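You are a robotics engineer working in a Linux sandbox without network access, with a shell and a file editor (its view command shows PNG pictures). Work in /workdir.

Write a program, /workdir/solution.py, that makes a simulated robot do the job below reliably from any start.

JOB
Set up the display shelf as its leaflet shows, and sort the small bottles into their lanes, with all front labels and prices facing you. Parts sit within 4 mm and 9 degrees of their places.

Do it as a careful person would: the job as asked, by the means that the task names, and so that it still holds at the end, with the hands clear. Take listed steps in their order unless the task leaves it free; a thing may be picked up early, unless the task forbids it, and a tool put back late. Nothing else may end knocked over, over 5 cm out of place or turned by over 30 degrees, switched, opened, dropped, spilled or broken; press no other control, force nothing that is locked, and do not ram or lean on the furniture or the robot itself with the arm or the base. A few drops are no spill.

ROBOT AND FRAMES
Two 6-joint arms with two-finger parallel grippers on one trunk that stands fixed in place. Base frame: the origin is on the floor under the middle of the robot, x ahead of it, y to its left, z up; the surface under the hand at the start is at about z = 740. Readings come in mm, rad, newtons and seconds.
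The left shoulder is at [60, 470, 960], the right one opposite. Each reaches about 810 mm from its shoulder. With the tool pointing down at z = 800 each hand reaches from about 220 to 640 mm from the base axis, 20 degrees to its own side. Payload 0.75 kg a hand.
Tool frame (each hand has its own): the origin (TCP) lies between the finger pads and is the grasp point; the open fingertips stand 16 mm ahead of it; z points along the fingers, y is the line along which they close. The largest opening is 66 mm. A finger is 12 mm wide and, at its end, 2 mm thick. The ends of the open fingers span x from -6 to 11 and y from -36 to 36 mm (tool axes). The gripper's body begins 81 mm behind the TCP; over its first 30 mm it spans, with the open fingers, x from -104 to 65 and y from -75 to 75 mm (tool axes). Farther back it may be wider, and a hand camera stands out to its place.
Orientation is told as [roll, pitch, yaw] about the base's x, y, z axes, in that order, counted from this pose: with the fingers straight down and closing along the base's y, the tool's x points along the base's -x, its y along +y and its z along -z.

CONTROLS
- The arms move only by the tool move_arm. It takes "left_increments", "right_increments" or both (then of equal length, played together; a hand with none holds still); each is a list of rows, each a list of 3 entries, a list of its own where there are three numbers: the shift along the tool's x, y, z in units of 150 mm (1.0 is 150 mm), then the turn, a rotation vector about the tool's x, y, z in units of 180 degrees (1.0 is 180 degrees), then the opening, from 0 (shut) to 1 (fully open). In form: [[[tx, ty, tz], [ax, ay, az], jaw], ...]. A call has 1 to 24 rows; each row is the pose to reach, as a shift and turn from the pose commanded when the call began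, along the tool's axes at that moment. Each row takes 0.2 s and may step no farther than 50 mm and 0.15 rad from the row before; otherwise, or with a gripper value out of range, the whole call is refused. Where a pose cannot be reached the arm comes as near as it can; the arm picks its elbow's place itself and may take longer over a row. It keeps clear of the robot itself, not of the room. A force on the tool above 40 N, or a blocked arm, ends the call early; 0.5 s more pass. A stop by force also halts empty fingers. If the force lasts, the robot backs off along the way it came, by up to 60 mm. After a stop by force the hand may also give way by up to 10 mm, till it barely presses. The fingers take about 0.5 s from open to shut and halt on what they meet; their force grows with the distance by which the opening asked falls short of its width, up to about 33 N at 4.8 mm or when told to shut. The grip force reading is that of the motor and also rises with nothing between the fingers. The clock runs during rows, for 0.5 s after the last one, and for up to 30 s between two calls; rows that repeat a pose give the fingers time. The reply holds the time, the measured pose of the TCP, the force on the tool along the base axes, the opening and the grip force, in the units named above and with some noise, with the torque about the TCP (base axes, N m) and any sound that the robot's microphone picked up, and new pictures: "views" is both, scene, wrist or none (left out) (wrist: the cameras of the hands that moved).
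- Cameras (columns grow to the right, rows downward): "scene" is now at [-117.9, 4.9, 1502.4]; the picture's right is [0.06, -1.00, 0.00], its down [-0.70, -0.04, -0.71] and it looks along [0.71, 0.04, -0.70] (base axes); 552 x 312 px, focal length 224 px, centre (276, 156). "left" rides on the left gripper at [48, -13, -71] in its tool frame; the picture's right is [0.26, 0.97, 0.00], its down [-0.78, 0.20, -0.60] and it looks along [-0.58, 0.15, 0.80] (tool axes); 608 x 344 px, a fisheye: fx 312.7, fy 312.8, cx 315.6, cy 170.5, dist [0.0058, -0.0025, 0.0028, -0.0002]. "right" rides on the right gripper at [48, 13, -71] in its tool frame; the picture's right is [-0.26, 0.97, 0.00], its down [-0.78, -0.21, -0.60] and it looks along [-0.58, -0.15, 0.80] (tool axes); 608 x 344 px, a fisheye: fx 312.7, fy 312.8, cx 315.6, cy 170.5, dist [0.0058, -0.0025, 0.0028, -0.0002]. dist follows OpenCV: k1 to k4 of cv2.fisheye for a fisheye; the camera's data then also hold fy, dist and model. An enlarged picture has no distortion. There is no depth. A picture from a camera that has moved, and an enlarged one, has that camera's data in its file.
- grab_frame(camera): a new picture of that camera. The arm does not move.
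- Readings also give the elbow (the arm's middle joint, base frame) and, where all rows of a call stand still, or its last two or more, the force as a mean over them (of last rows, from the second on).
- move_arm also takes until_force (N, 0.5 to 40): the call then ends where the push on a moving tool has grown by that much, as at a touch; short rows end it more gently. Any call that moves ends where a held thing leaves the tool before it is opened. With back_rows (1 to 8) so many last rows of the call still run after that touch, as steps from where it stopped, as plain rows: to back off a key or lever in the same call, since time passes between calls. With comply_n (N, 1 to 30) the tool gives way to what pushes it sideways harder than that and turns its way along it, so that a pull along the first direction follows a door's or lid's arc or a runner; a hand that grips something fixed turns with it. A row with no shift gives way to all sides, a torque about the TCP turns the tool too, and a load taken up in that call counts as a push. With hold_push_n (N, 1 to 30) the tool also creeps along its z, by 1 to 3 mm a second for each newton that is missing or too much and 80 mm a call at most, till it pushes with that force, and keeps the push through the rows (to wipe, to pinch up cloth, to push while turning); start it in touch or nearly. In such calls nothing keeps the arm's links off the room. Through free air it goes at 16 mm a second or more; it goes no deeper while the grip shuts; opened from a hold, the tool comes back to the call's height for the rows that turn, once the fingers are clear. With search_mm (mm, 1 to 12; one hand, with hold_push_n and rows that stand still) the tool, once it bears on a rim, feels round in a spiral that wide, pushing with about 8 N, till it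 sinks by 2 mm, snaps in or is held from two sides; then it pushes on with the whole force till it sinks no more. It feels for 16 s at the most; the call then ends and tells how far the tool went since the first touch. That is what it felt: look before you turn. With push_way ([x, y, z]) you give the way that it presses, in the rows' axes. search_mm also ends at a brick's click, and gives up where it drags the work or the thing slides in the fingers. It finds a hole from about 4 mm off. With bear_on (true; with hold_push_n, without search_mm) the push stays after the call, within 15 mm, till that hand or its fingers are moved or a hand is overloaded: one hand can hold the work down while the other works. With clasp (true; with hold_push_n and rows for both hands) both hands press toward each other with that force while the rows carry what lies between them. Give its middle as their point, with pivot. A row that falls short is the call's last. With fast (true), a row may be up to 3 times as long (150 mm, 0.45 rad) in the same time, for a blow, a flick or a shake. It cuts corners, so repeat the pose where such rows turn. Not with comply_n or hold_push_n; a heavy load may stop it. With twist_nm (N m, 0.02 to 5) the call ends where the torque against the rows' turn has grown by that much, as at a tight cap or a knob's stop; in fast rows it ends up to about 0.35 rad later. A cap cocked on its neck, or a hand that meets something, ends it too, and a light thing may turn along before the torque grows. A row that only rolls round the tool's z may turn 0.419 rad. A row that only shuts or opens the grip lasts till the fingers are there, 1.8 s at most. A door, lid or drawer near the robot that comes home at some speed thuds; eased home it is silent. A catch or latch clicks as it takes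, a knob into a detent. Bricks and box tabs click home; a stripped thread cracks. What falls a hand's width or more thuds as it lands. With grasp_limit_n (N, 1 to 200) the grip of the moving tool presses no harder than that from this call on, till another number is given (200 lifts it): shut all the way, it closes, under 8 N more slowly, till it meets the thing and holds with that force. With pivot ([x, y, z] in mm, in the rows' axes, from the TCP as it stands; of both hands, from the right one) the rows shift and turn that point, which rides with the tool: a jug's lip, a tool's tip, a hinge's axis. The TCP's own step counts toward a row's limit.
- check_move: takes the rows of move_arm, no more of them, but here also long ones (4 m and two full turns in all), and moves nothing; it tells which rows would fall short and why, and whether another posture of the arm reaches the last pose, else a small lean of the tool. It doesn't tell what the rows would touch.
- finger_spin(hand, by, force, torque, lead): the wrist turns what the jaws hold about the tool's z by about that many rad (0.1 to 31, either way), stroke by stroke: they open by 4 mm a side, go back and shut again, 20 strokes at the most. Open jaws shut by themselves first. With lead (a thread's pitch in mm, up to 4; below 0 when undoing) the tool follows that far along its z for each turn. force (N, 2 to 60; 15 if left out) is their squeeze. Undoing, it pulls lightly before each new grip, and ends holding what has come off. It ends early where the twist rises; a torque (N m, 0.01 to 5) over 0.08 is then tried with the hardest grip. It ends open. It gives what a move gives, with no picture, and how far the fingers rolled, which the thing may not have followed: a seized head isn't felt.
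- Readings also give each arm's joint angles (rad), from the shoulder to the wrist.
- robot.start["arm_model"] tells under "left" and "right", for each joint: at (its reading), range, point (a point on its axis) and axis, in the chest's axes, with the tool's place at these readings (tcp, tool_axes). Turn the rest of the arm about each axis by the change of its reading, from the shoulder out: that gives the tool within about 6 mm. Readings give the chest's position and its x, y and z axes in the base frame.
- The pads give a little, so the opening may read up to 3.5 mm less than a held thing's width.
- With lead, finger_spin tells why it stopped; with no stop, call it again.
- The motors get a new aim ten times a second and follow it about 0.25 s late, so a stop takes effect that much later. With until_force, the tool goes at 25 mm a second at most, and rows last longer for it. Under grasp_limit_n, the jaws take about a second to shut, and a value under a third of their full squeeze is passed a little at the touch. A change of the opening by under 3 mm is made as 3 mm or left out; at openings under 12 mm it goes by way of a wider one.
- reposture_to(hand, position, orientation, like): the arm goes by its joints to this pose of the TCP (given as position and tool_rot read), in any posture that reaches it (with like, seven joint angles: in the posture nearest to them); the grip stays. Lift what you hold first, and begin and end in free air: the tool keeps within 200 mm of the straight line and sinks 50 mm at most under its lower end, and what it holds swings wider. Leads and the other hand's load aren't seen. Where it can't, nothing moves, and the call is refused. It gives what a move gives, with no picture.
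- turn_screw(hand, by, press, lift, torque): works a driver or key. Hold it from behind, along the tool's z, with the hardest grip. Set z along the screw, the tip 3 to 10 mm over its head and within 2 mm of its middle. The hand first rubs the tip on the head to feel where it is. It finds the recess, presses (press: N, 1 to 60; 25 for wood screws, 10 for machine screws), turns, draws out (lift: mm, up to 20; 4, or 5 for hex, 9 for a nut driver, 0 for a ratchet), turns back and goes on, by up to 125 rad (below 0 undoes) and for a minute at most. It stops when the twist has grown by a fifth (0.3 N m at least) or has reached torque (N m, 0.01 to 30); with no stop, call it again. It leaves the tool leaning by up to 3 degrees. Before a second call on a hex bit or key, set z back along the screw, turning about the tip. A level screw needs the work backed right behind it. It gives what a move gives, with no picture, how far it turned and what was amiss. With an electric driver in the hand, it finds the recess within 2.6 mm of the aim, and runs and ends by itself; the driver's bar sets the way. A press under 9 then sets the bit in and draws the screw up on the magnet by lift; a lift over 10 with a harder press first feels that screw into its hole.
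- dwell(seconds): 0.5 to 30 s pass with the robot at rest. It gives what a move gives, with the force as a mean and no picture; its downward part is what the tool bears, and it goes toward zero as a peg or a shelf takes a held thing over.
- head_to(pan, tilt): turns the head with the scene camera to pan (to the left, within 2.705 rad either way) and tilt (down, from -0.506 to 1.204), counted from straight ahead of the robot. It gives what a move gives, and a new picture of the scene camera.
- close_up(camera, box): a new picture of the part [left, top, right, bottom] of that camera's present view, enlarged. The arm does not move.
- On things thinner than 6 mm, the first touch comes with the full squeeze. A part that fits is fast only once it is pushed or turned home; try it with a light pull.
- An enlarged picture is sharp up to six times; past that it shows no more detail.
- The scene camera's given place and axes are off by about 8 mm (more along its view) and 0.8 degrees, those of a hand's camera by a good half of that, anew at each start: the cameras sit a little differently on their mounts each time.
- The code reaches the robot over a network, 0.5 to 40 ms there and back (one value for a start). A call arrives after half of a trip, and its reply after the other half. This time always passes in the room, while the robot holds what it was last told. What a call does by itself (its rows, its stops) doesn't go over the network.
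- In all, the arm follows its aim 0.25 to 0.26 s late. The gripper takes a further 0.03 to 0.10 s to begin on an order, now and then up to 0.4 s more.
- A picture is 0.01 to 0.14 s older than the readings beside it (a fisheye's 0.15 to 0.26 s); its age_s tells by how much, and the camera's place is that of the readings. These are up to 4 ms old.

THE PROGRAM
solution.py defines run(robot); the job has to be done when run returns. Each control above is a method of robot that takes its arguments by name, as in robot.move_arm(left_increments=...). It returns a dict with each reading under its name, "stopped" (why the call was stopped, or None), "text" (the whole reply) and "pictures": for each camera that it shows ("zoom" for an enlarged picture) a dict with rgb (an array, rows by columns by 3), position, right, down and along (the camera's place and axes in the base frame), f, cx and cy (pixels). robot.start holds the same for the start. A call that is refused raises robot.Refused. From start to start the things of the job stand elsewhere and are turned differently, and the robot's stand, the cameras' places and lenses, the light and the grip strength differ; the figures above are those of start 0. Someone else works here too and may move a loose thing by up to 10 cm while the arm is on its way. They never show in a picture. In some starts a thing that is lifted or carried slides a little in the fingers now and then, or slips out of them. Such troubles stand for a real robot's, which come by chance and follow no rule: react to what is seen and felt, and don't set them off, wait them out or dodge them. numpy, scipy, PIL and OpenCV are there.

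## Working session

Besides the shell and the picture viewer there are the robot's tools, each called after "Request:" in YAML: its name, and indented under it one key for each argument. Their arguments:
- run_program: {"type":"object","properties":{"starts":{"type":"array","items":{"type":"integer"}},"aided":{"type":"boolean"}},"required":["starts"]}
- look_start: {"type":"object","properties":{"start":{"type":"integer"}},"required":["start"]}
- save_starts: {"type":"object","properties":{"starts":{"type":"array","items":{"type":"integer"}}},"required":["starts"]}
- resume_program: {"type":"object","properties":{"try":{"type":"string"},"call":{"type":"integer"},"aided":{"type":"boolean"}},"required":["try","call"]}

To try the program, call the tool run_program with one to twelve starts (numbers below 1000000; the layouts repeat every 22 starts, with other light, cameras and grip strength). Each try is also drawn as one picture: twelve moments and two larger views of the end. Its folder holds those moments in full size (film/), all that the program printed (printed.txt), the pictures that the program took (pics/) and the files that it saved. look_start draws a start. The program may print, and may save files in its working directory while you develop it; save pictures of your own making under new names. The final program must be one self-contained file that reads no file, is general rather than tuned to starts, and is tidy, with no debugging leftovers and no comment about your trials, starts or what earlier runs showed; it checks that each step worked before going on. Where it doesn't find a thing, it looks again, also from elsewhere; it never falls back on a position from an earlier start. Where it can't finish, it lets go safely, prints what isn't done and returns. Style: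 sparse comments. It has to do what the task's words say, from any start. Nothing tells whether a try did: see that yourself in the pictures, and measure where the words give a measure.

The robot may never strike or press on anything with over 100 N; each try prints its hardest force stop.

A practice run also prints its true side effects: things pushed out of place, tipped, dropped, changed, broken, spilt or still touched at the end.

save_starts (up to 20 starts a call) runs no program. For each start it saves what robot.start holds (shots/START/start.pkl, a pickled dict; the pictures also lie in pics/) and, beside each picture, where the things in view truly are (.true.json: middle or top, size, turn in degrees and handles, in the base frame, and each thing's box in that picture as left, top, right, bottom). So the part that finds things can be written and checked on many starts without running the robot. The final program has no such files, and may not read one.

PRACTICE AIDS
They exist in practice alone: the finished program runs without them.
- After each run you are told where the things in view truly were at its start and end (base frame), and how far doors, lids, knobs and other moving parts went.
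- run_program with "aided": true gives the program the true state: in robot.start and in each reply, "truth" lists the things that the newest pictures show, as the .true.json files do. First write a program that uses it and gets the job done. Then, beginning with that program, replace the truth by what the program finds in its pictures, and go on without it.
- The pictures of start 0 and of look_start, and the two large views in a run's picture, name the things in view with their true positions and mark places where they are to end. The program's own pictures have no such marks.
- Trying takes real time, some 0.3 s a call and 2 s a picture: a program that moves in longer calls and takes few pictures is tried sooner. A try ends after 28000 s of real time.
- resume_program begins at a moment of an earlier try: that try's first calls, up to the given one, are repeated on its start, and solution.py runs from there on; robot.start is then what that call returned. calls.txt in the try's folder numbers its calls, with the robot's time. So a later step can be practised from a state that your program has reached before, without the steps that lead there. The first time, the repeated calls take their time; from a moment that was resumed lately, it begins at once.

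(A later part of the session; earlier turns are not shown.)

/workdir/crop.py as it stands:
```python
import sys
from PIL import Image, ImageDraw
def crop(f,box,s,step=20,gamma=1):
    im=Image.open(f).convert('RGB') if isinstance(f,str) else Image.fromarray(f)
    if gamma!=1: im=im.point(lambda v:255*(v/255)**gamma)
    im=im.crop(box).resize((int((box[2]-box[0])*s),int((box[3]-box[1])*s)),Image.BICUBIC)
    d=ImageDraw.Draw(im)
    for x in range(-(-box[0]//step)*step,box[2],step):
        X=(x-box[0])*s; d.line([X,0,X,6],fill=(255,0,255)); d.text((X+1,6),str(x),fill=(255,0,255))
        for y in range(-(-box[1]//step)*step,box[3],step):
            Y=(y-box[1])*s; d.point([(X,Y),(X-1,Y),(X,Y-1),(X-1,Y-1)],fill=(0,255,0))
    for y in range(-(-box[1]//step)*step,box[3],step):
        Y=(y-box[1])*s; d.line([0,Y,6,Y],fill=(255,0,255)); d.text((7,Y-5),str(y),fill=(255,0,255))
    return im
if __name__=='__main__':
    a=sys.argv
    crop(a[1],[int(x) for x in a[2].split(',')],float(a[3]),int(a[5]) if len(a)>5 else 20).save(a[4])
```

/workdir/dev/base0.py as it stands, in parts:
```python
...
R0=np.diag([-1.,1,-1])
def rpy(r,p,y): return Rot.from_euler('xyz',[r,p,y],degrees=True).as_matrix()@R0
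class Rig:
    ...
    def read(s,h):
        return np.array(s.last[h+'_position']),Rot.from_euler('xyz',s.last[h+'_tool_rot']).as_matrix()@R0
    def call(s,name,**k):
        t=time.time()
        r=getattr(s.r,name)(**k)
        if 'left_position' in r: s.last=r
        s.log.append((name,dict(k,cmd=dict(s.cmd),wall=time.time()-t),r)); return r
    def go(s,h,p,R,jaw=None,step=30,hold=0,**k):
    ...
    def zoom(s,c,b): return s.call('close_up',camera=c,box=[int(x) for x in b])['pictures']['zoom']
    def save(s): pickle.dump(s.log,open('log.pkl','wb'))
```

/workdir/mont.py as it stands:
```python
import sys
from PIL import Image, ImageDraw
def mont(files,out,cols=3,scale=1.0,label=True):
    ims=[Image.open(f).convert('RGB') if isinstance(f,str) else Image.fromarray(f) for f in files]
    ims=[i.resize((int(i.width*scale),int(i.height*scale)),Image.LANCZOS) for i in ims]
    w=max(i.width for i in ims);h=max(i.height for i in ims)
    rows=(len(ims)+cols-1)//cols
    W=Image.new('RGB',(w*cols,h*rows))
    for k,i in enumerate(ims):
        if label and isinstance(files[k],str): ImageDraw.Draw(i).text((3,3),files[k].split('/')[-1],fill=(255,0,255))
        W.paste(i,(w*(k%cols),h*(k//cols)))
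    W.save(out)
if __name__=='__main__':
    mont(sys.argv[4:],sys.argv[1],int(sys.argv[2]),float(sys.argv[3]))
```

View /workdir/m.png

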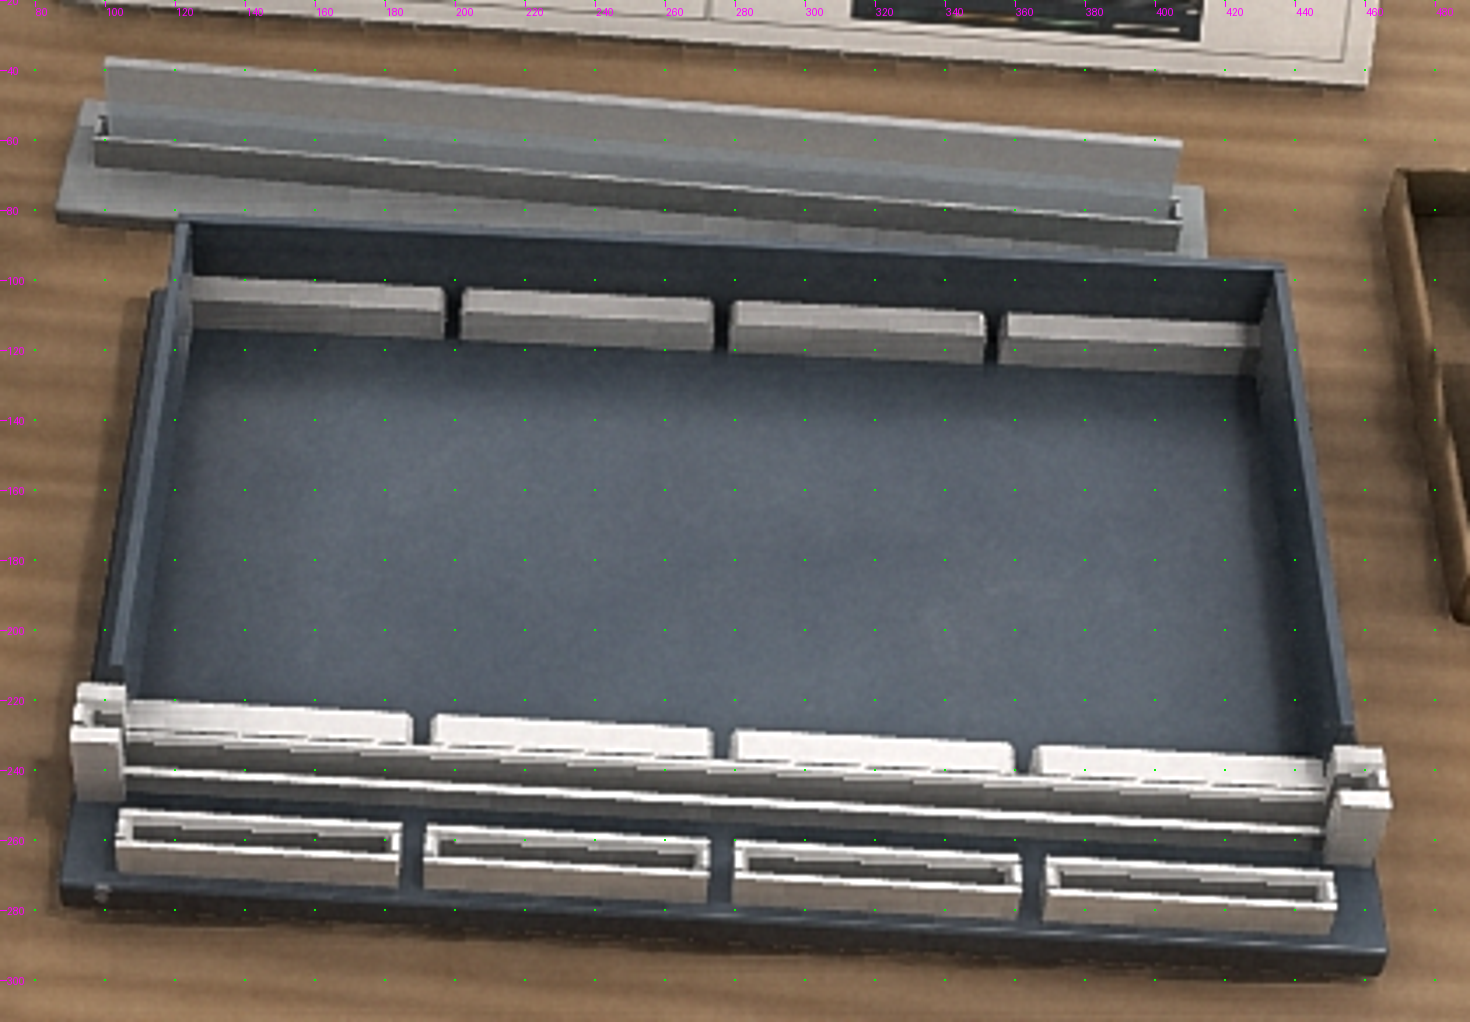

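View /workdir/m1.png

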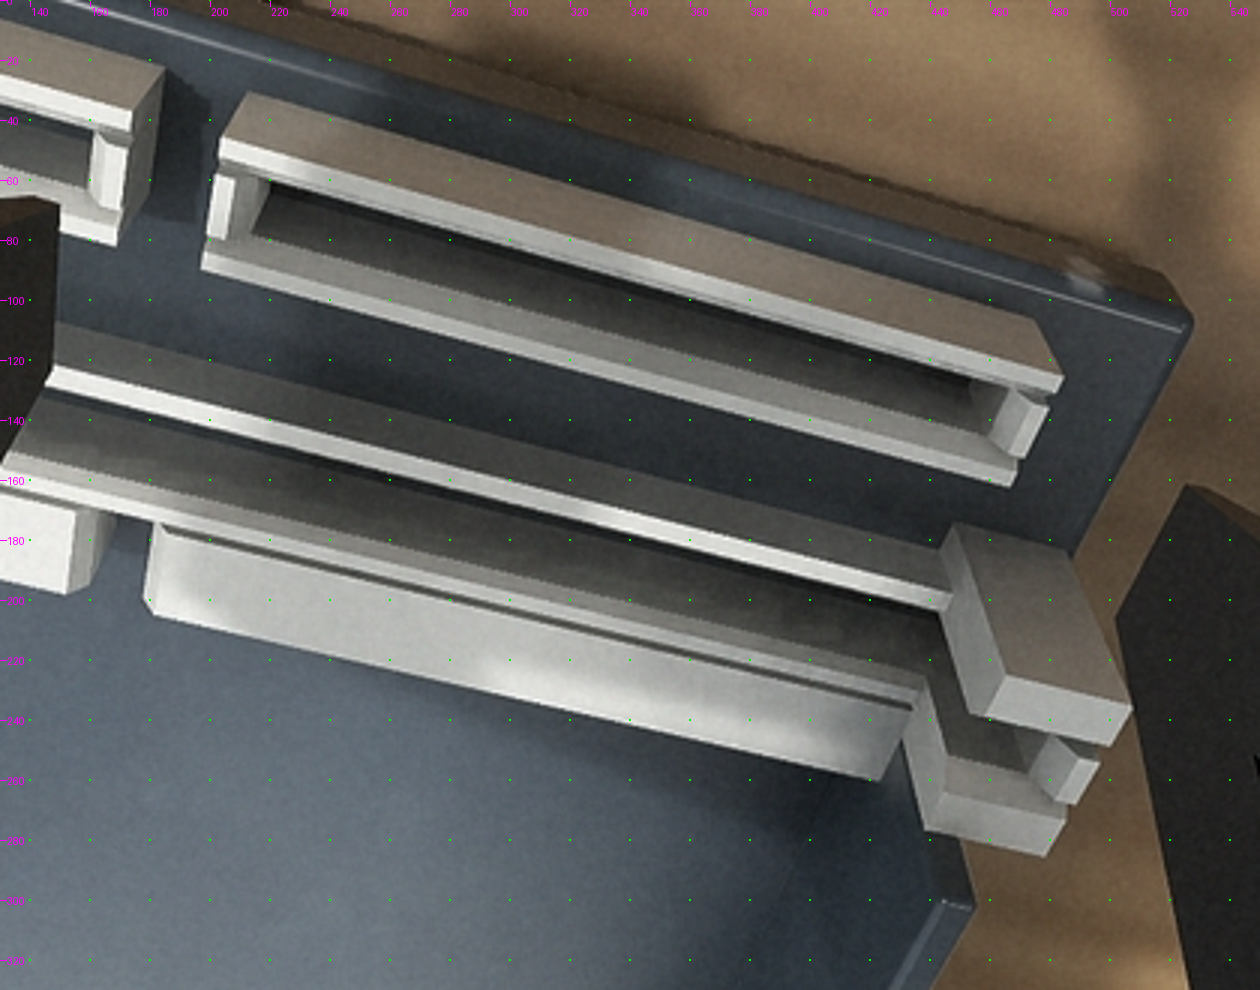

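View /workdir/m2.png

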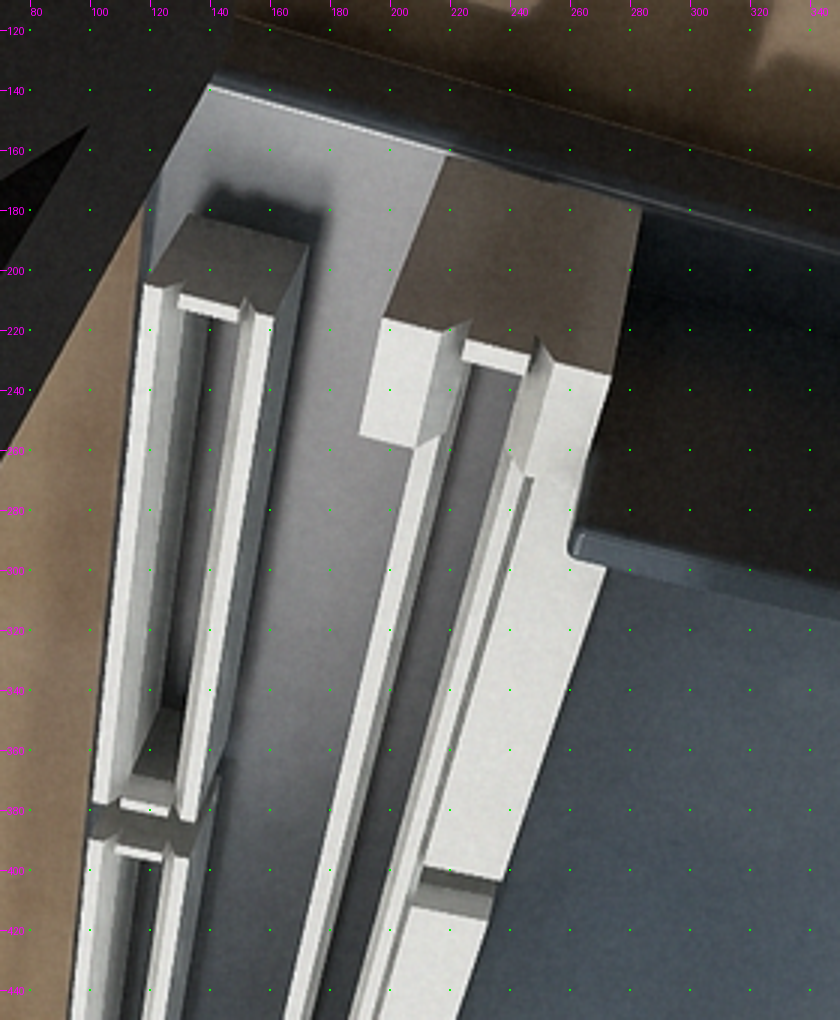

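```bash
cd /workdir; cat > dev/ba.py <<'E'
import numpy as np, json
from scipy.optimize import least_squares
from scipy.spatial.transform import Rotation as Rot
def ba(views,par,pose,fixed={},sig=(15,4)):
    cams=[];obs=[]
    for f,off,s,txt in views:
        c=json.load(open(f+'.json'));cams.append(c)
        o=[]
        for it in txt.replace('\n',';').split(';'):
            if it.strip():
                a,b=it.split(':'); u=np.array(eval(a))/s+off
                o.append((u,compile(b.strip(),'','eval'),it.strip()))
        obs.append(o)
    names=list(par)
    def res(x,show=False):
        P=dict(zip(names,x));P.update(fixed);P.update(cos=np.cos,sin=np.sin);k=len(names)
        ps=x[k:k+3];Rs=Rot.from_euler('z',ps[2],degrees=True).as_matrix();out=[]
        for i,(c,o) in enumerate(zip(cams,obs)):
            d=x[k+3+6*i:k+9+6*i]
            R=Rot.from_rotvec(d[3:],degrees=True).as_matrix()@np.array([c['right'],c['down'],c['along']]).T
            X=np.array([eval(e,P) for u,e,_ in o])@Rs.T+[ps[0],ps[1],740]
            Y=(X-np.array(c['position'])-d[:3])@R
            r=Y[:,:2]/Y[:,2:]*c['f']+[c['cx'],c['cy']]-np.array([u for u,e,_ in o])
            if show:
                print('view',i,d.round(1),'rms',r.std().round(2),[(o[j][2],r[j].round(1)) for j in range(len(o)) if abs(r[j]).max()>1.5])
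            sc=c['position'][2]>1400
            out+=[r.ravel(),d[:3]/(16 if sc else sig[0]*2),d[3:]/(1.6 if sc else sig[1]*2)]
        out.append((x[:k]-np.array(list(par.values())))*.001)
        return np.concatenate(out)
    x0=np.r_[list(par.values()),pose,np.zeros(6*len(cams))]
    r=least_squares(res,x0); r=least_squares(res,r.x,loss='soft_l1',f_scale=.5)
    res(r.x,True); print({n:round(float(v),2) for n,v in zip(names,r.x)},r.x[len(names):len(names)+3].round(1))
E
cat > dev/ba_shelf.py <<'E'
from ba import *
A='''178,215:wx1,wy1,zw;1285,263:wx1,-wy1,zw;193,328:cr0,wy0,zb;1254,375:cr0,-wy0,zb;193,276:cr1,wy0,zc2;1260,325:cr1,-wy0,zc2
445,339:cr0,P+gb,zb;460,340:cr0,P-gb,zb;713,351:cr0,gb,zb;728,352:cr0,-gb,zb;984,363:cr0,-P+gb,zb;999,364:cr0,-P-gb,zb
408,714:cf1,P+gt,zc;436,715:cf1,P-gt,zc;709,729:cf1,gt,zc;736,730:cf1,-gt,zc;1009,743:cf1,-P+gt,zc;1037,745:cf1,-P-gt,zc
78,684:xp,yp1,zq;126,686:xp,yp0,zq;71,741:-xp,yp1,zq;120,742:-xp,yp0,zq;78,800:-xp,yp1,zb;125,801:-xp,yp0,zb
1334,747:xp,-yp0,zq;1383,749:xp,-yp1,zq;1341,806:-xp,-yp0,zq;1391,808:-xp,-yp1,zq;1326,863:-xp,-yp0,zb;1373,865:-xp,-yp1,zb
120,809:xt+pw,1.5*P+pl,zp;115,843:xt-pw,1.5*P+pl,zp;117,866:xt-pw,1.5*P+pl,zb;1333,872:xt+pw,-1.5*P-pl,zp;1338,909:xt-pw,-1.5*P-pl,zp;1331,933:xt-pw,-1.5*P-pl,zb
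61,883:xf,W,zb;62,905:xf,W,0;1387,953:xf,-W,zb;1383,976:xf,-W,0;1354,728:wx0,-wy1,zw;110,665:wx0,wy1,zw;152,290:xb,W,zb
105,59:gx-161*sin(ga),gy+161*cos(ga),48;1183,143:gx+161*sin(ga),gy-161*cos(ga),48'''
B='''220,138:xt-pw,1.5*P-pl,zp;248,93:xt-pw,1.5*P-pl,zb;202,268:xt+pw,1.5*P-pl,zp;1063,377:xt-pw,1.5*P+pl,zp;1034,320:xt-pw,1.5*P+pl,zb;1011,486:xt+pw,1.5*P+pl,zp
219,155:xt-pi,1.5*P-pl,zp;204,253:xt+pi,1.5*P-pl,zp;1058,392:xt-pi,1.5*P+pl,zp;1016,472:xt+pi,1.5*P+pl,zp;216,173:xt-pin,1.5*P-pl,zp;208,236:xt+pin,1.5*P-pl,zp;1049,409:xt-pin,1.5*P+pl,zp;1025,458:xt+pin,1.5*P+pl,zp
233,177:xt-pin,1.5*P-pli,zp;224,239:xt+pin,1.5*P-pli,zp;252,232:xt+pin,1.5*P-plin,zp-ch
133,112:xt-pw,.5*P+pl,zp;116,246:xt+pw,.5*P+pl,zp;165,68:xt-pw,.5*P+pl,zb
954,522:-xp,yp0,zb;1068,551:-xp,yp1,zb;1003,674:-xp,yp0,zq;1131,707:-xp,yp1,zq;985,714:-qi,yp0,zq;1110,746:-qi,yp1,zq;940,792:qi,yp0,zq;1065,821:qi,yp1,zq;923,828:xp,yp0,zq;1045,857:xp,yp1,zq
1099,763:-qin,yp1,zq;1074,805:qin,yp1,zq;1080,756:-qin,yq,zq;1056,800:qin,yq,zq;1030,774:qin,yqin,zq-chq;945,754:qin,yp0,zq-chq
154,613:cf1,P+gt,zc;67,594:cf1,P-gt,zc;145,598:cf1,P+gb,zc-chc;91,586:cf1,P-gb,zc-chc;880,780:cf1,wy0,zc;165,534:cf0,P+gt,zc
973,905:wx0,wy1,zw;942,900:wx0,wy0,zw;1192,330:xf,W,zb;949,594:-ro,yp0,zr;944,610:-qi,yp0,zr'''
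C='''145,285:xt-pw,1.5*P+pl,zp;273,317:xt+pw,1.5*P+pl,zp;190,213:xt-pw,1.5*P+pl,zb;307,244:xt+pw,1.5*P+pl,zb;93,801:xt-pw,1.5*P-pl,zp;195,822:xt+pw,1.5*P-pl,zp;89,838:xt-pw,.5*P+pl,zp;189,858:xt+pw,.5*P+pl,zp
384,318:-xp,yp1,zq;611,376:xp,yp1,zq;446,153:-xp,yp1,zb;643,207:xp,yp1,zb;360,435:-xp,yp0,zq;415,448:-qi,yp0,zq;442,333:-qi,yp1,zq;553,363:qi,yp1,zq;465,340:-qin,yp1,zq;530,357:qin,yp1,zq
502,880:cf1,P+gt,zc;488,920:cf1,P-gt,zc;425,866:cf0,P+gt,zc;572,557:wx0,wy0,zw;578,530:wx0,wy1,zw'''
par=dict(zb=8,xf=-40,W=168,xb=180,P=78,xt=-28,pw=6,pl=36,zp=16,pi=4,pin=2.5,pli=34,plin=33,ch=3,xp=9,yp0=155,yp1=166,zq=30,qi=4,qin=2.5,yq=164,yqin=162,chq=3,ro=6,zr=18,cf0=6,cf1=16,zc=18,zc2=18,gt=4,gb=2.5,chc=3,cr0=158,cr1=168,wy0=154,wy1=158,zw=40,wx0=8,wx1=172,gx=200,gy=0,ga=0)
ba([('runs/003_start3/pics/007_zoom',(70,20),3.5,A),('runs/004_start3/pics/008_zoom',(130,0),3,B),('runs/004_start3/pics/018_zoom',(70,110),3,C)],par,[430,-30,0])
E
python3 dev/ba_shelf.py
```

```text
view 0 [-1.7  1.6  9.2 -0.  -0.6  0. ] rms 0.41 [('117,866:xt-pw,1.5*P+pl,zb', array([0.3, 1.8]))]
view 1 [ 2.5 -1.8 -0.3 -0.9  0.8  1.9] rms 0.42 [('944,610:-qi,yp0,zr', array([ 1.1, -2.3]))]
view 2 [ 3.5 -4.  -6.2 -0.9 -0.2  2.9] rms 0.29 []
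{'zb': 11.42, 'xf': -34.05, 'W': 168.33, 'xb': 174.04, 'P': 78.65, 'xt': -25.23, 'pw': 5.49, 'pl': 35.9, 'zp': 23.49, 'pi': 4.11, 'pin': 2.59, 'pli': 34.56, 'plin': 32.77, 'ch': 3.03, 'xp': 9.04, 'yp0': 155.03, 'yp1': 167.29, 'zq': 37.55, 'qi': 4.49, 'qin': 2.57, 'yq': 165.39, 'yqin': 163.58, 'chq': 3.17, 'ro': 5.5, 'zr': 19.48, 'cf0': 6.19, 'cf1': 15.08, 'zc': 23.42, 'zc2': 22.55, 'gt': 3.87, 'gb': 2.39, 'chc': 2.09, 'cr0': 159.85, 'cr1': 169.88, 'wy0': 155.5, 'wy1': 158.57, 'zw': 46.24, 'wx0': 9.56, 'wx1': 171.85, 'gx': 226.13, 'gy': 27.17, 'ga': -0.05} [ 4.121e+02 -3.700e+01  1.000e-01]
```

```bash
cd /workdir
cat dev/base0.py > solution.py; cat >> solution.py <<'E'
def box(g,cam,p,half):
    c=g.r.start['pictures'][cam] if cam=='scene' else g.call('grab_frame',camera=cam)['pictures'][cam]
    d=np.array(p)-c['position']; x,y,z=d@c['right'],d@c['down'],d@c['along']
    k=1/z if cam=='scene' else np.arctan2(np.hypot(x,y),z)/np.hypot(x,y)
    u,v=c['cx']+c['f']*x*k,c['cy']+c['f']*y*k
    try: return g.zoom(cam,[u-half,v-half,u+half,v+half])
    except g.r.Refused as e: print('refused',e,u,v,half)
def run(robot):
    g=Rig(robot)
    try:
        g.go('left',[312,500,1050],R0); g.go('right',[312,-500,1050],R0)
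        for h,s in(('left',1),('right',-1)):
            g.go(h,[450,s*350,1250],rpy(0,-70,0))
            for j in(1,.5,0):
                g.go(h,*g.cmd[h],jaw=j,hold=3); g.zoom(h,[110,0,530,344])
            g.go(h,[312,s*500,1050],R0,jaw=1)
        for R in(rpy(0,45,0),rpy(0,45,0)@Rot.from_euler('z',90,degrees=True).as_matrix(),rpy(0,-40,0),rpy(0,-40,0)@Rot.from_euler('z',90,degrees=True).as_matrix()):
            g.go('left',[300,150,1050],R); p,B=g.read('left'); box(g,'scene',p-B[:,2]*100,60); box(g,'scene',p-B[:,2]*30,26)
        g.go('left',[520,90,960],rpy(-10,-35,-20),views='wrist')
        box(g,'left',[760,-40,850],170)
        box(g,'left',[720,-130,785],45)
        box(g,'left',[830,10,930],45)
        g.go('left',[330,250,1000],R0)
        g.go('left',[290,250,850],rpy(0,0,0),views='wrist')
        box(g,'left',[350,258,775],165)
        g.go('left',[400,330,900],rpy(0,-40,0),views='wrist')
        for p in([520,421,837],[523,335,829],[527,245,829]): box(g,'left',p,140)
        g.go('left',[312,500,1050],R0)
        g.go('right',[300,-330,1000],R0)
        g.go('right',[265,-330,850],R0,views='wrist')
        box(g,'right',[338,-335,770],165)
        g.go('right',[400,-370,900],rpy(0,-40,0),views='wrist')
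        for p in([532,-282,829],[532,-370,829],[532,-458,829]): box(g,'right',p,140)
        print(os.getcwd(),os.cpu_count())
    finally: g.save()
E
```

```text
(no output)
```

Request:
run_program:
  starts: [3]
  aided: true

```text
start 3: the program ran to its end; ended at 52 s after 60 calls; force stops 0; side effects: none; picture: runs/005_start3/film.png
truly, at the start (base frame, mm): lane divider middle [336.0, 259.0, 775.0], turned -92.0 degrees; lane divider middle [370.0, 258.0, 775.0], turned -92.0 degrees; lane divider middle [404.0, 256.0, 775.0], turned -92.0 degrees; front guard middle [637.0, -8.0, 768.0], turned -93.0 degrees; toilet cleaner ticket middle [349.0, -389.0, 771.0], turned -105.0 degrees; bathroom cleaner ticket middle [328.0, -284.0, 771.0], turned -105.0 degrees; bleach ticket middle [303.0, -377.0, 771.0], turned -105.0 degrees; floor cleaner ticket middle [374.0, -297.0, 771.0], turned -105.0 degrees; small bleach bottle middle [520.0, 421.0, 837.0], turned 53.0 degrees; small toilet cleaner bottle middle [523.0, 335.0, 829.0], turned -79.0 degrees; small floor cleaner bottle middle [527.0, 245.0, 829.0], turned 85.0 degrees; small bathroom cleaner bottle middle [598.0, 425.0, 829.0], turned -101.0 degrees; small toilet cleaner bottle middle [602.0, 336.0, 829.0], turned 108.0 degrees; small bleach bottle middle [605.0, 249.0, 837.0], turned -157.0 degrees; small bathroom cleaner bottle middle [532.0, -282.0, 829.0], turned 96.0 degrees; small floor cleaner bottle middle [532.0, -370.0, 829.0], turned -100.0 degrees
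truly, at the end (base frame, mm): lane divider middle [336.0, 259.0, 775.0], turned -92.0 degrees; lane divider middle [370.0, 258.0, 775.0], turned -92.0 degrees; lane divider middle [404.0, 256.0, 775.0], turned -92.0 degrees; front guard middle [637.0, -8.0, 768.0], turned -93.0 degrees; toilet cleaner ticket middle [349.0, -389.0, 771.0], turned -105.0 degrees; bathroom cleaner ticket middle [328.0, -284.0, 771.0], turned -105.0 degrees; bleach ticket middle [303.0, -377.0, 771.0], turned -105.0 degrees; floor cleaner ticket middle [374.0, -297.0, 771.0], turned -105.0 degrees; small bleach bottle middle [520.0, 421.0, 837.0], turned 53.0 degrees; small toilet cleaner bottle middle [523.0, 335.0, 829.0], turned -79.0 degrees; small floor cleaner bottle middle [527.0, 245.0, 829.0], turned 85.0 degrees; small bathroom cleaner bottle middle [598.0, 425.0, 829.0], turned -101.0 degrees; small toilet cleaner bottle middle [602.0, 336.0, 829.0], turned 108.0 degrees; small bleach bottle middle [605.0, 249.0, 837.0], turned -157.0 degrees; small bathroom cleaner bottle middle [532.0, -282.0, 829.0], turned 96.0 degrees; small floor cleaner bottle middle [532.0, -370.0, 829.0], turned -100.0 degrees
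r [-1.6 -2.7 -5.3] [ 1.12  0.47 -0.08] None [-2.4, 2.4, -2.9] 0.0 11.8
10 left [ 312.  500. 1050.] err [2.1 0.4 4.1] [ 0.63 -0.92 -0.11] None [1.3, 0.5, 1.7] 65.8 14.3
11 right [ 450. -350. 1250.] err [-5.1  3.7 -7.2] [-1.09  0.65 -0.09] None [-3.7, -3.2, -4.2] 66.0 16.8
12 right [ 450. -350. 1250.] err [-4.4  3.8 -5.9] [-1.26  0.46 -0.06] None [-3.9, -3.3, -3.5] 66.0 18.1
14 right [ 450. -350. 1250.] err [-4.   3.5 -4.8] [-1.1   0.07 -0.32] None [-3.3, -2.4, -2.5] 33.1 19.7
16 right [ 450. -350. 1250.] err [-4.3  4.1 -5.3] [-0.97  0.19 -0.23] None [-4.4, -1.2, -4.8] 0.0 21.2
18 right [ 312. -500. 1050.] err [ 1.4 -0.2  5.7] [-0.69 -1.32 -0.01] None [0.1, 0.6, 2.3] 66.0 23.9
19 left [ 300.  150. 1050.] err [-2.4  2.7 -7.8] [ 1.6  -0.58 -0.2 ] None [-7.2, 5.7, -2.1] 65.8 26.9
22 left [ 300.  150. 1050.] err [-0.1 -0.1 -7.8] [ 1.72 -0.19  0.1 ] None [2.1, -1.0, 0.8] 65.8 29.8
25 left [ 300.  150. 1050.] err [-1.   1.  -6.4] [ 1.01 -0.   -0.36] None [-0.1, 2.0, 0.7] 65.8 33.4
28 left [ 300.  150. 1050.] err [-0.6  1.3 -6.9] [ 1.6  -0.16 -0.01] None [-1.7, 5.9, -1.7] 65.8 36.3
31 left [520.  90. 960.] err [  0.    5.3 -11.2] [ 2.15  0.28 -0.17] None [-6.6, 4.9, -0.1] 65.8 38.8
refused -11 is not a number from 0 to 344 274.96526124360923 158.45147067548362 170
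37 left [ 330.  250. 1000.] err [ 2.7 -3.9 -8.3] [ 1.49 -0.12 -0.51] None [5.4, -4.9, 0.2] 65.8 41.2
38 left [290. 250. 850.] err [ 3.1  3.4 -0.1] [ 0.92 -0.4   0.  ] None [1.4, 0.1, 3.3] 65.8 43.0
refused -1 is not a number from 0 to 344 295.37709072770093 163.86991331170168 165
40 left [400. 330. 900.] err [ 0.2  3.6 -5.7] [1.24 0.69 0.74] None [5.0, -4.1, -2.1] 65.8 44.5
refused -24 is not a number from 0 to 344 295.215628631291 115.03358578889747 140
refused -44 is not a number from 0 to 344 175.98117918514023 95.16016432077537 140
45 left [ 312.  500. 1050.] err [-2.4 -2.  -2.8] [ 0.8  -0.34  0.12] None [-3.9, -0.5, -3.8] 65.8 46.9
46 right [ 300. -330. 1000.] err [-3.7 -3.4 -2.9] [-1.03 -0.4  -0.  ] None [-0.1, -0.8, 2.6] 66.0 48.6
47 right [ 265. -330.  850.] err [ 1.1 -0.2  2. ] [-0.8  -0.8  -0.12] None [2.8, 0.0, 3.1] 66.0 50.3
50 right [ 400. -370.  900.] err [-1.5  1.2  2.3] [-0.61 -0.51 -0.52] None [1.2, 1.4, 2.3] 66.0 51.9
refused -54 is not a number from 0 to 344 444.59611605107864 85.48220652356576 140
refused -32 is not a number from 0 to 344 332.3026088244261 107.43934056748142 140
refused -7 is not a number from 0 to 344 225.73710459363636 132.765127490609 140
/workdir/runs/005_start3 2
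```

```bash
cd /workdir; R=runs/005_start3/pics; ls $R | grep png | tr '\n' ' '; python3 mont.py m.png 3 .9 $R/005_zoom.png $R/007_zoom.png $R/009_zoom.png $R/013_zoom.png $R/015_zoom.png $R/017_zoom.png;  python3 mont.py m1.png 4 .8 $R/02[0-9]_zoom.png $R/030_zoom.png; python3 mont.py m2.png 2 1 $R/03[1-9]_zoom.png $R/0[4-6]?_zoom.png
```

```text
000_left.png 000_right.png 000_scene.png 006_zoom.png 008_zoom.png 010_zoom.png 015_zoom.png 018_zoom.png 020_zoom.png 024_zoom.png 025_zoom.png 027_zoom.png 028_zoom.png 031_zoom.png 032_zoom.png 034_zoom.png 035_zoom.png 036_left.png 038_left.png 039_left.png 040_zoom.png 041_left.png 042_zoom.png 044_left.png 045_left.png 046_left.png 048_left.png 049_zoom.png 050_left.png 051_left.png 054_right.png 056_right.png 057_zoom.png 058_right.png 059_right.png 060_right.png 061_right.png Traceback (most recent call last):
  File "/workdir/mont.py", line 14, in <module>
    mont(sys.argv[4:],sys.argv[1],int(sys.argv[2]),float(sys.argv[3]))
    ~~~~^^^^^^^^^^^^^^^^^^^^^^^^^^^^^^^^^^^^^^^^^^^^^^^^^^^^^^^^^^^^^^
  File "/workdir/mont.py", line 4, in mont
    ims=[Image.open(f).convert('RGB') if isinstance(f,str) else Image.fromarray(f) for f in files]
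         ~~~~~~~~~~^^^
    fp = builtins.open(filename, "rb")
FileNotFoundError: [Errno 2] No such file or directory: 'runs/005_start3/pics/005_zoom.png'
Traceback (most recent call last):
  File "/workdir/mont.py", line 14, in <module>
    mont(sys.argv[4:],sys.argv[1],int(sys.argv[2]),float(sys.argv[3]))
    ~~~~^^^^^^^^^^^^^^^^^^^^^^^^^^^^^^^^^^^^^^^^^^^^^^^^^^^^^^^^^^^^^^
  File "/workdir/mont.py", line 4, in mont
    ims=[Image.open(f).convert('RGB') if isinstance(f,str) else Image.fromarray(f) for f in files]
         ~~~~~~~~~~^^^
FileNotFoundError: [Errno 2] No such file or directory: 'runs/005_start3/pics/030_zoom.png'
```

View /workdir/m.png

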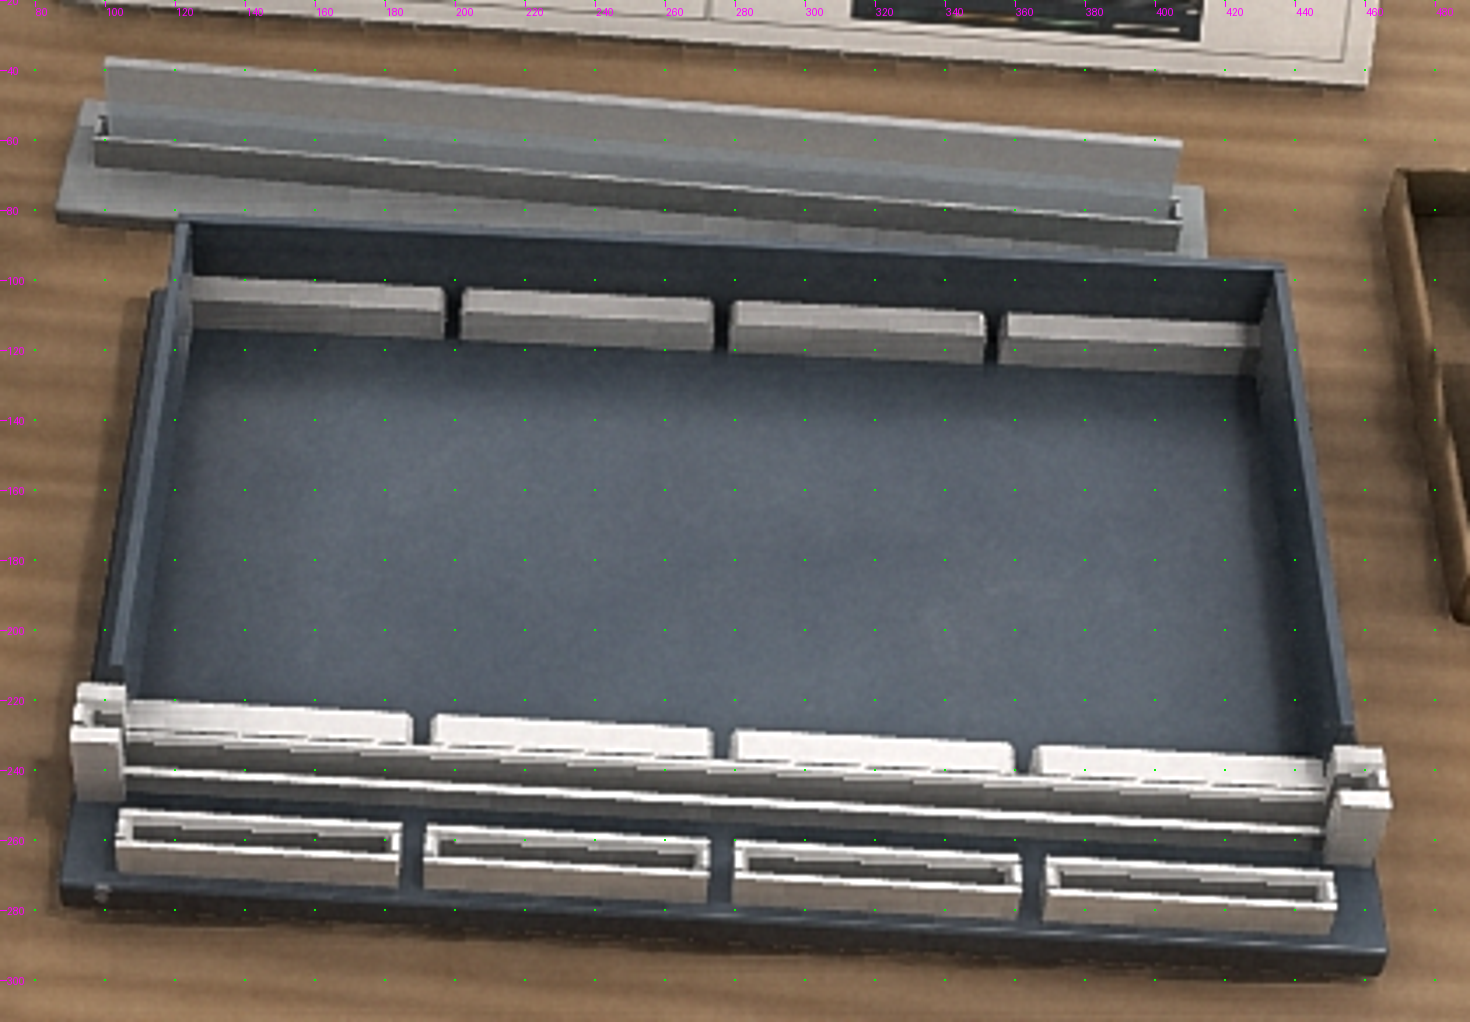

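View /workdir/m1.png

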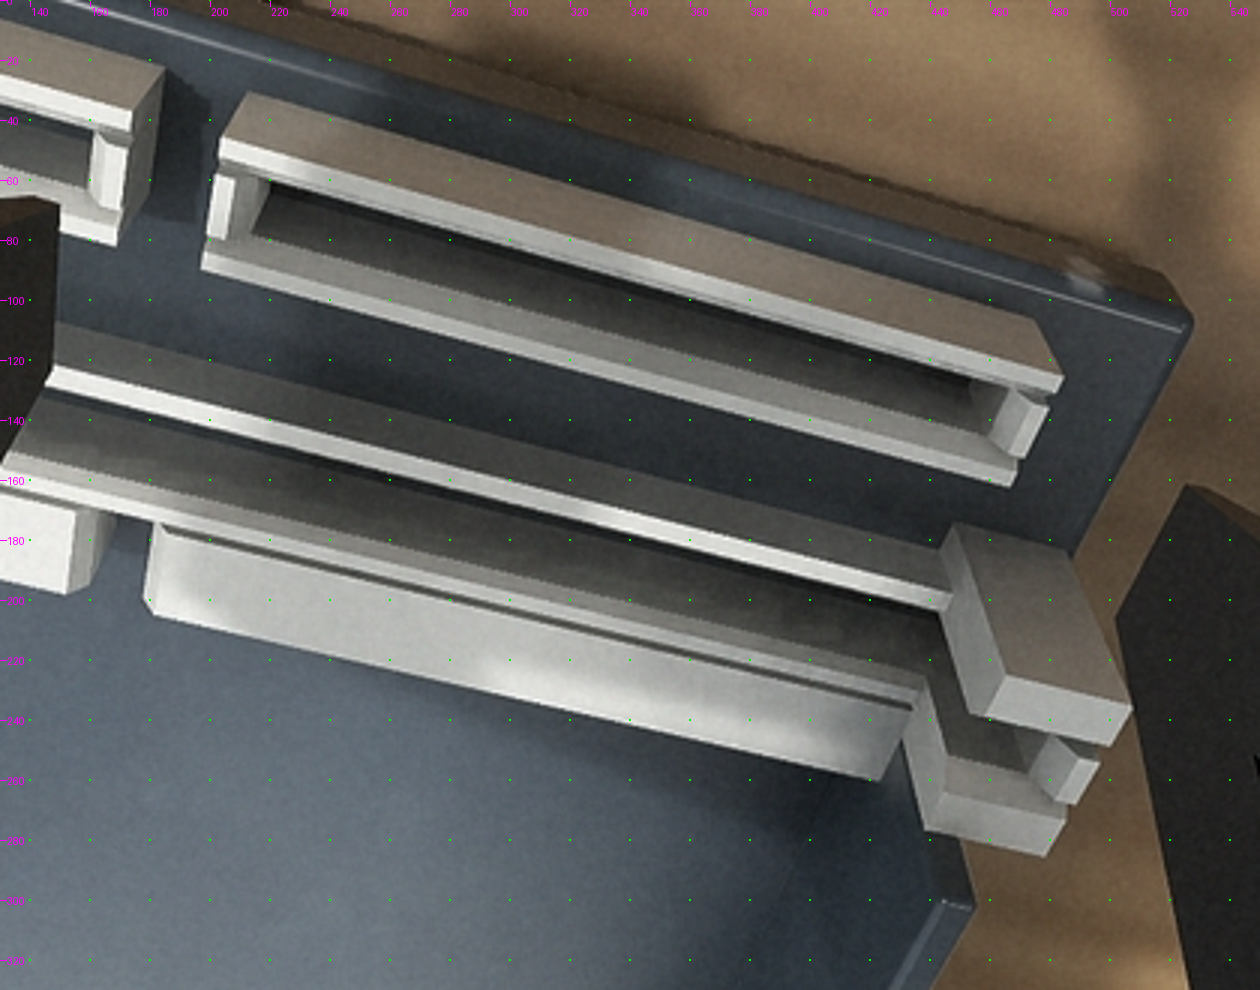

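View /workdir/m2.png

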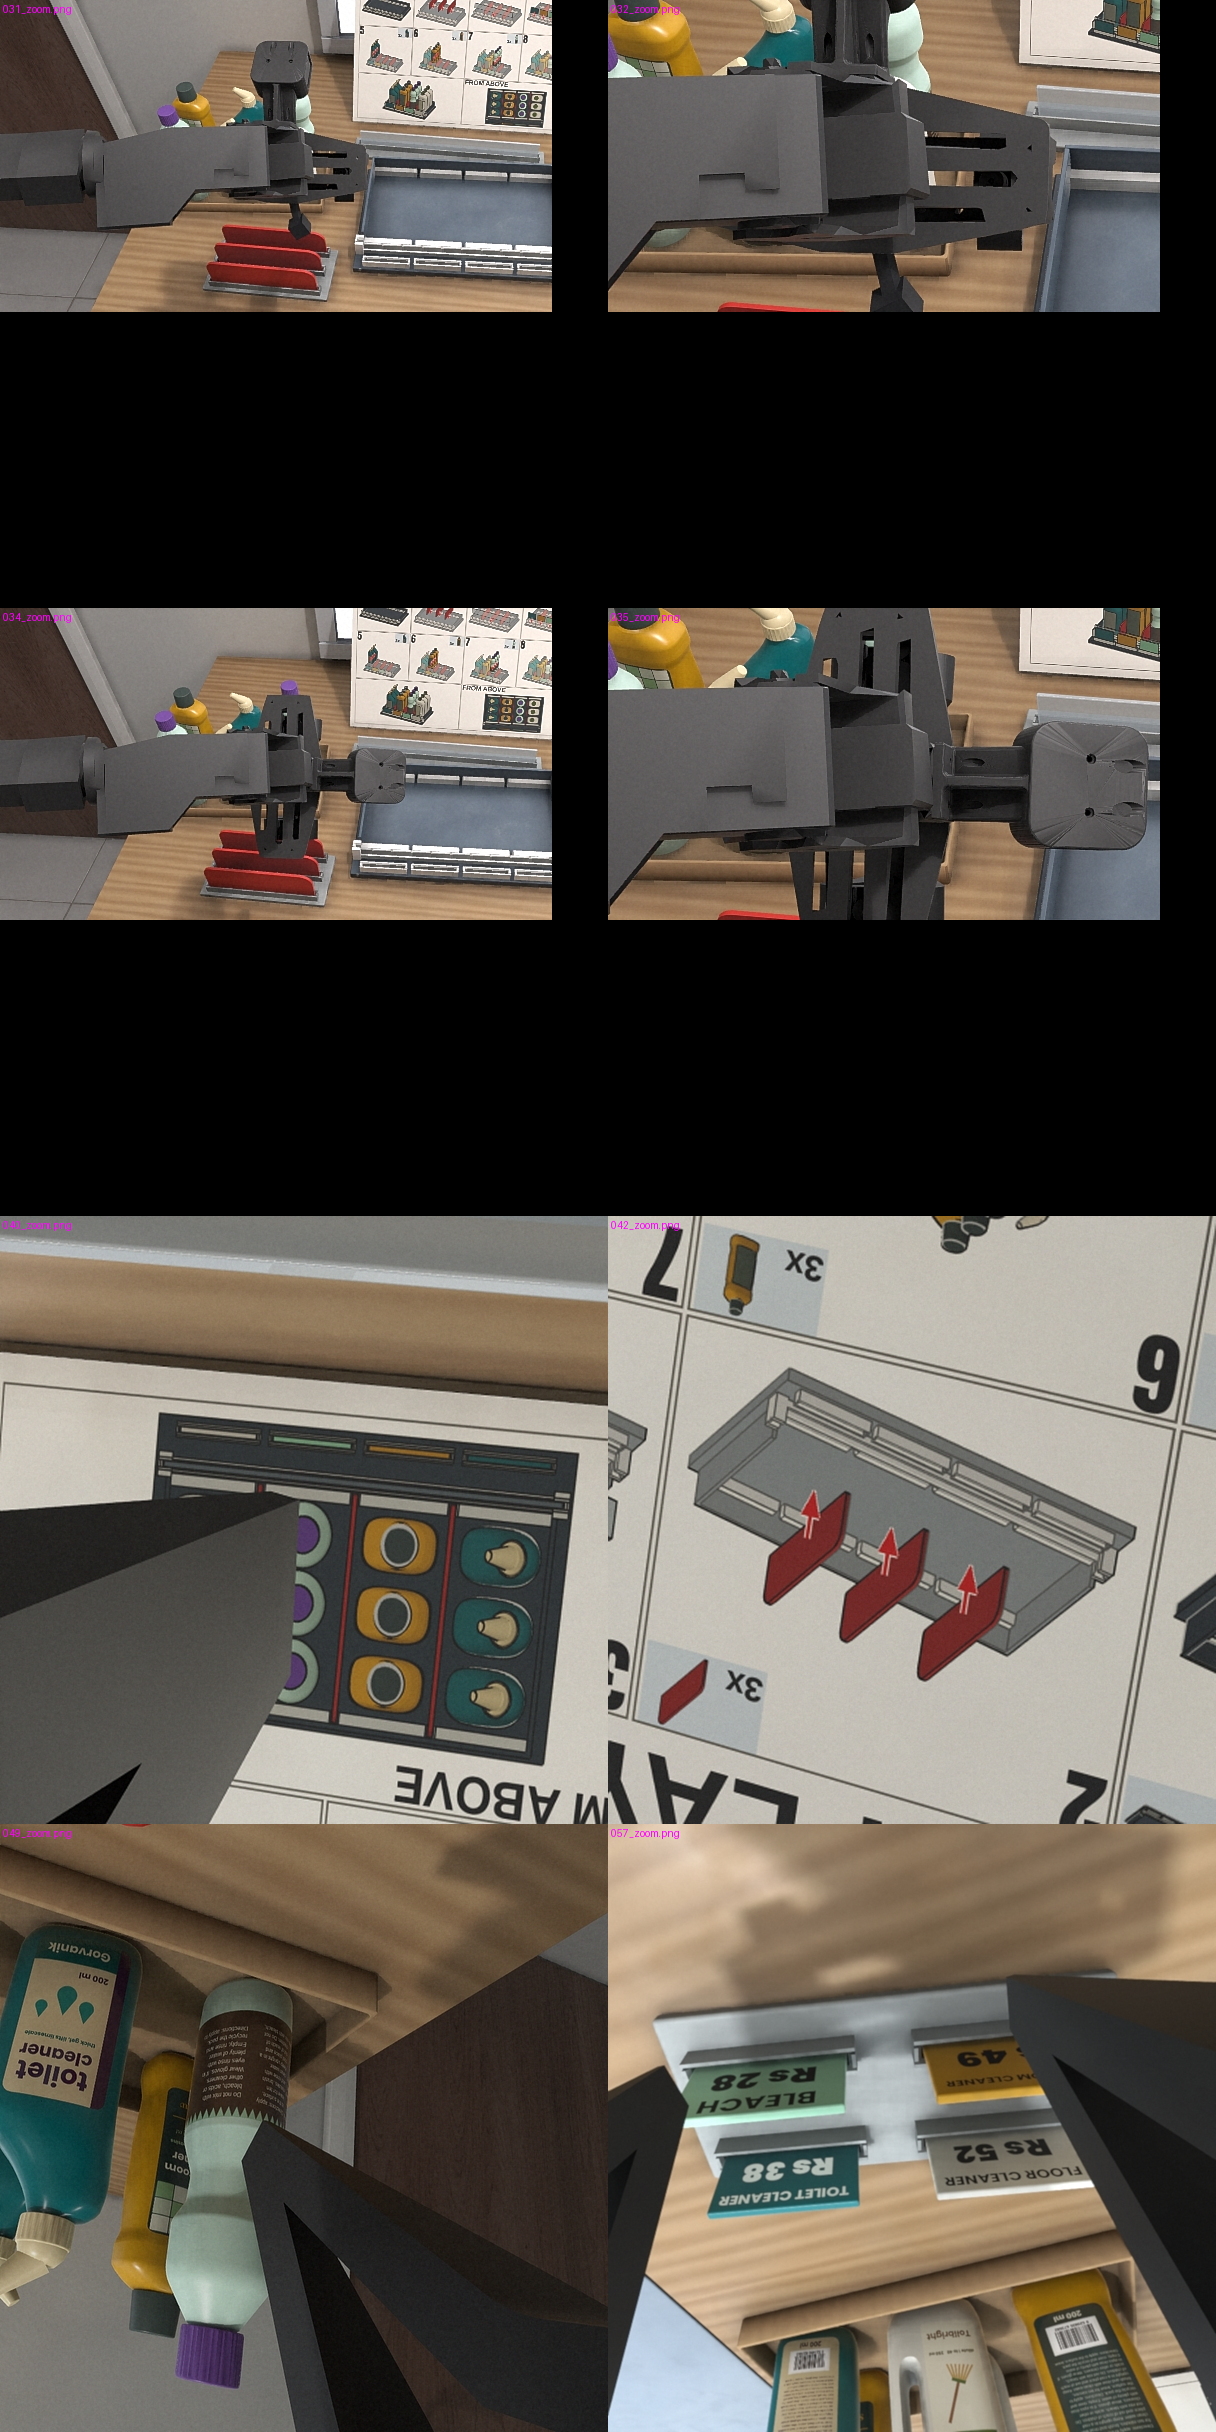

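```bash
cd /workdir; rm -f m*.png; R=runs/005_start3/pics; python3 mont.py m.png 3 .9 $R/0{06,08,10,15,18,20}_zoom.png;  python3 mont.py m1.png 2 1.2 $R/0{24,25,27,28}_zoom.png
```

```text
(no output)
```

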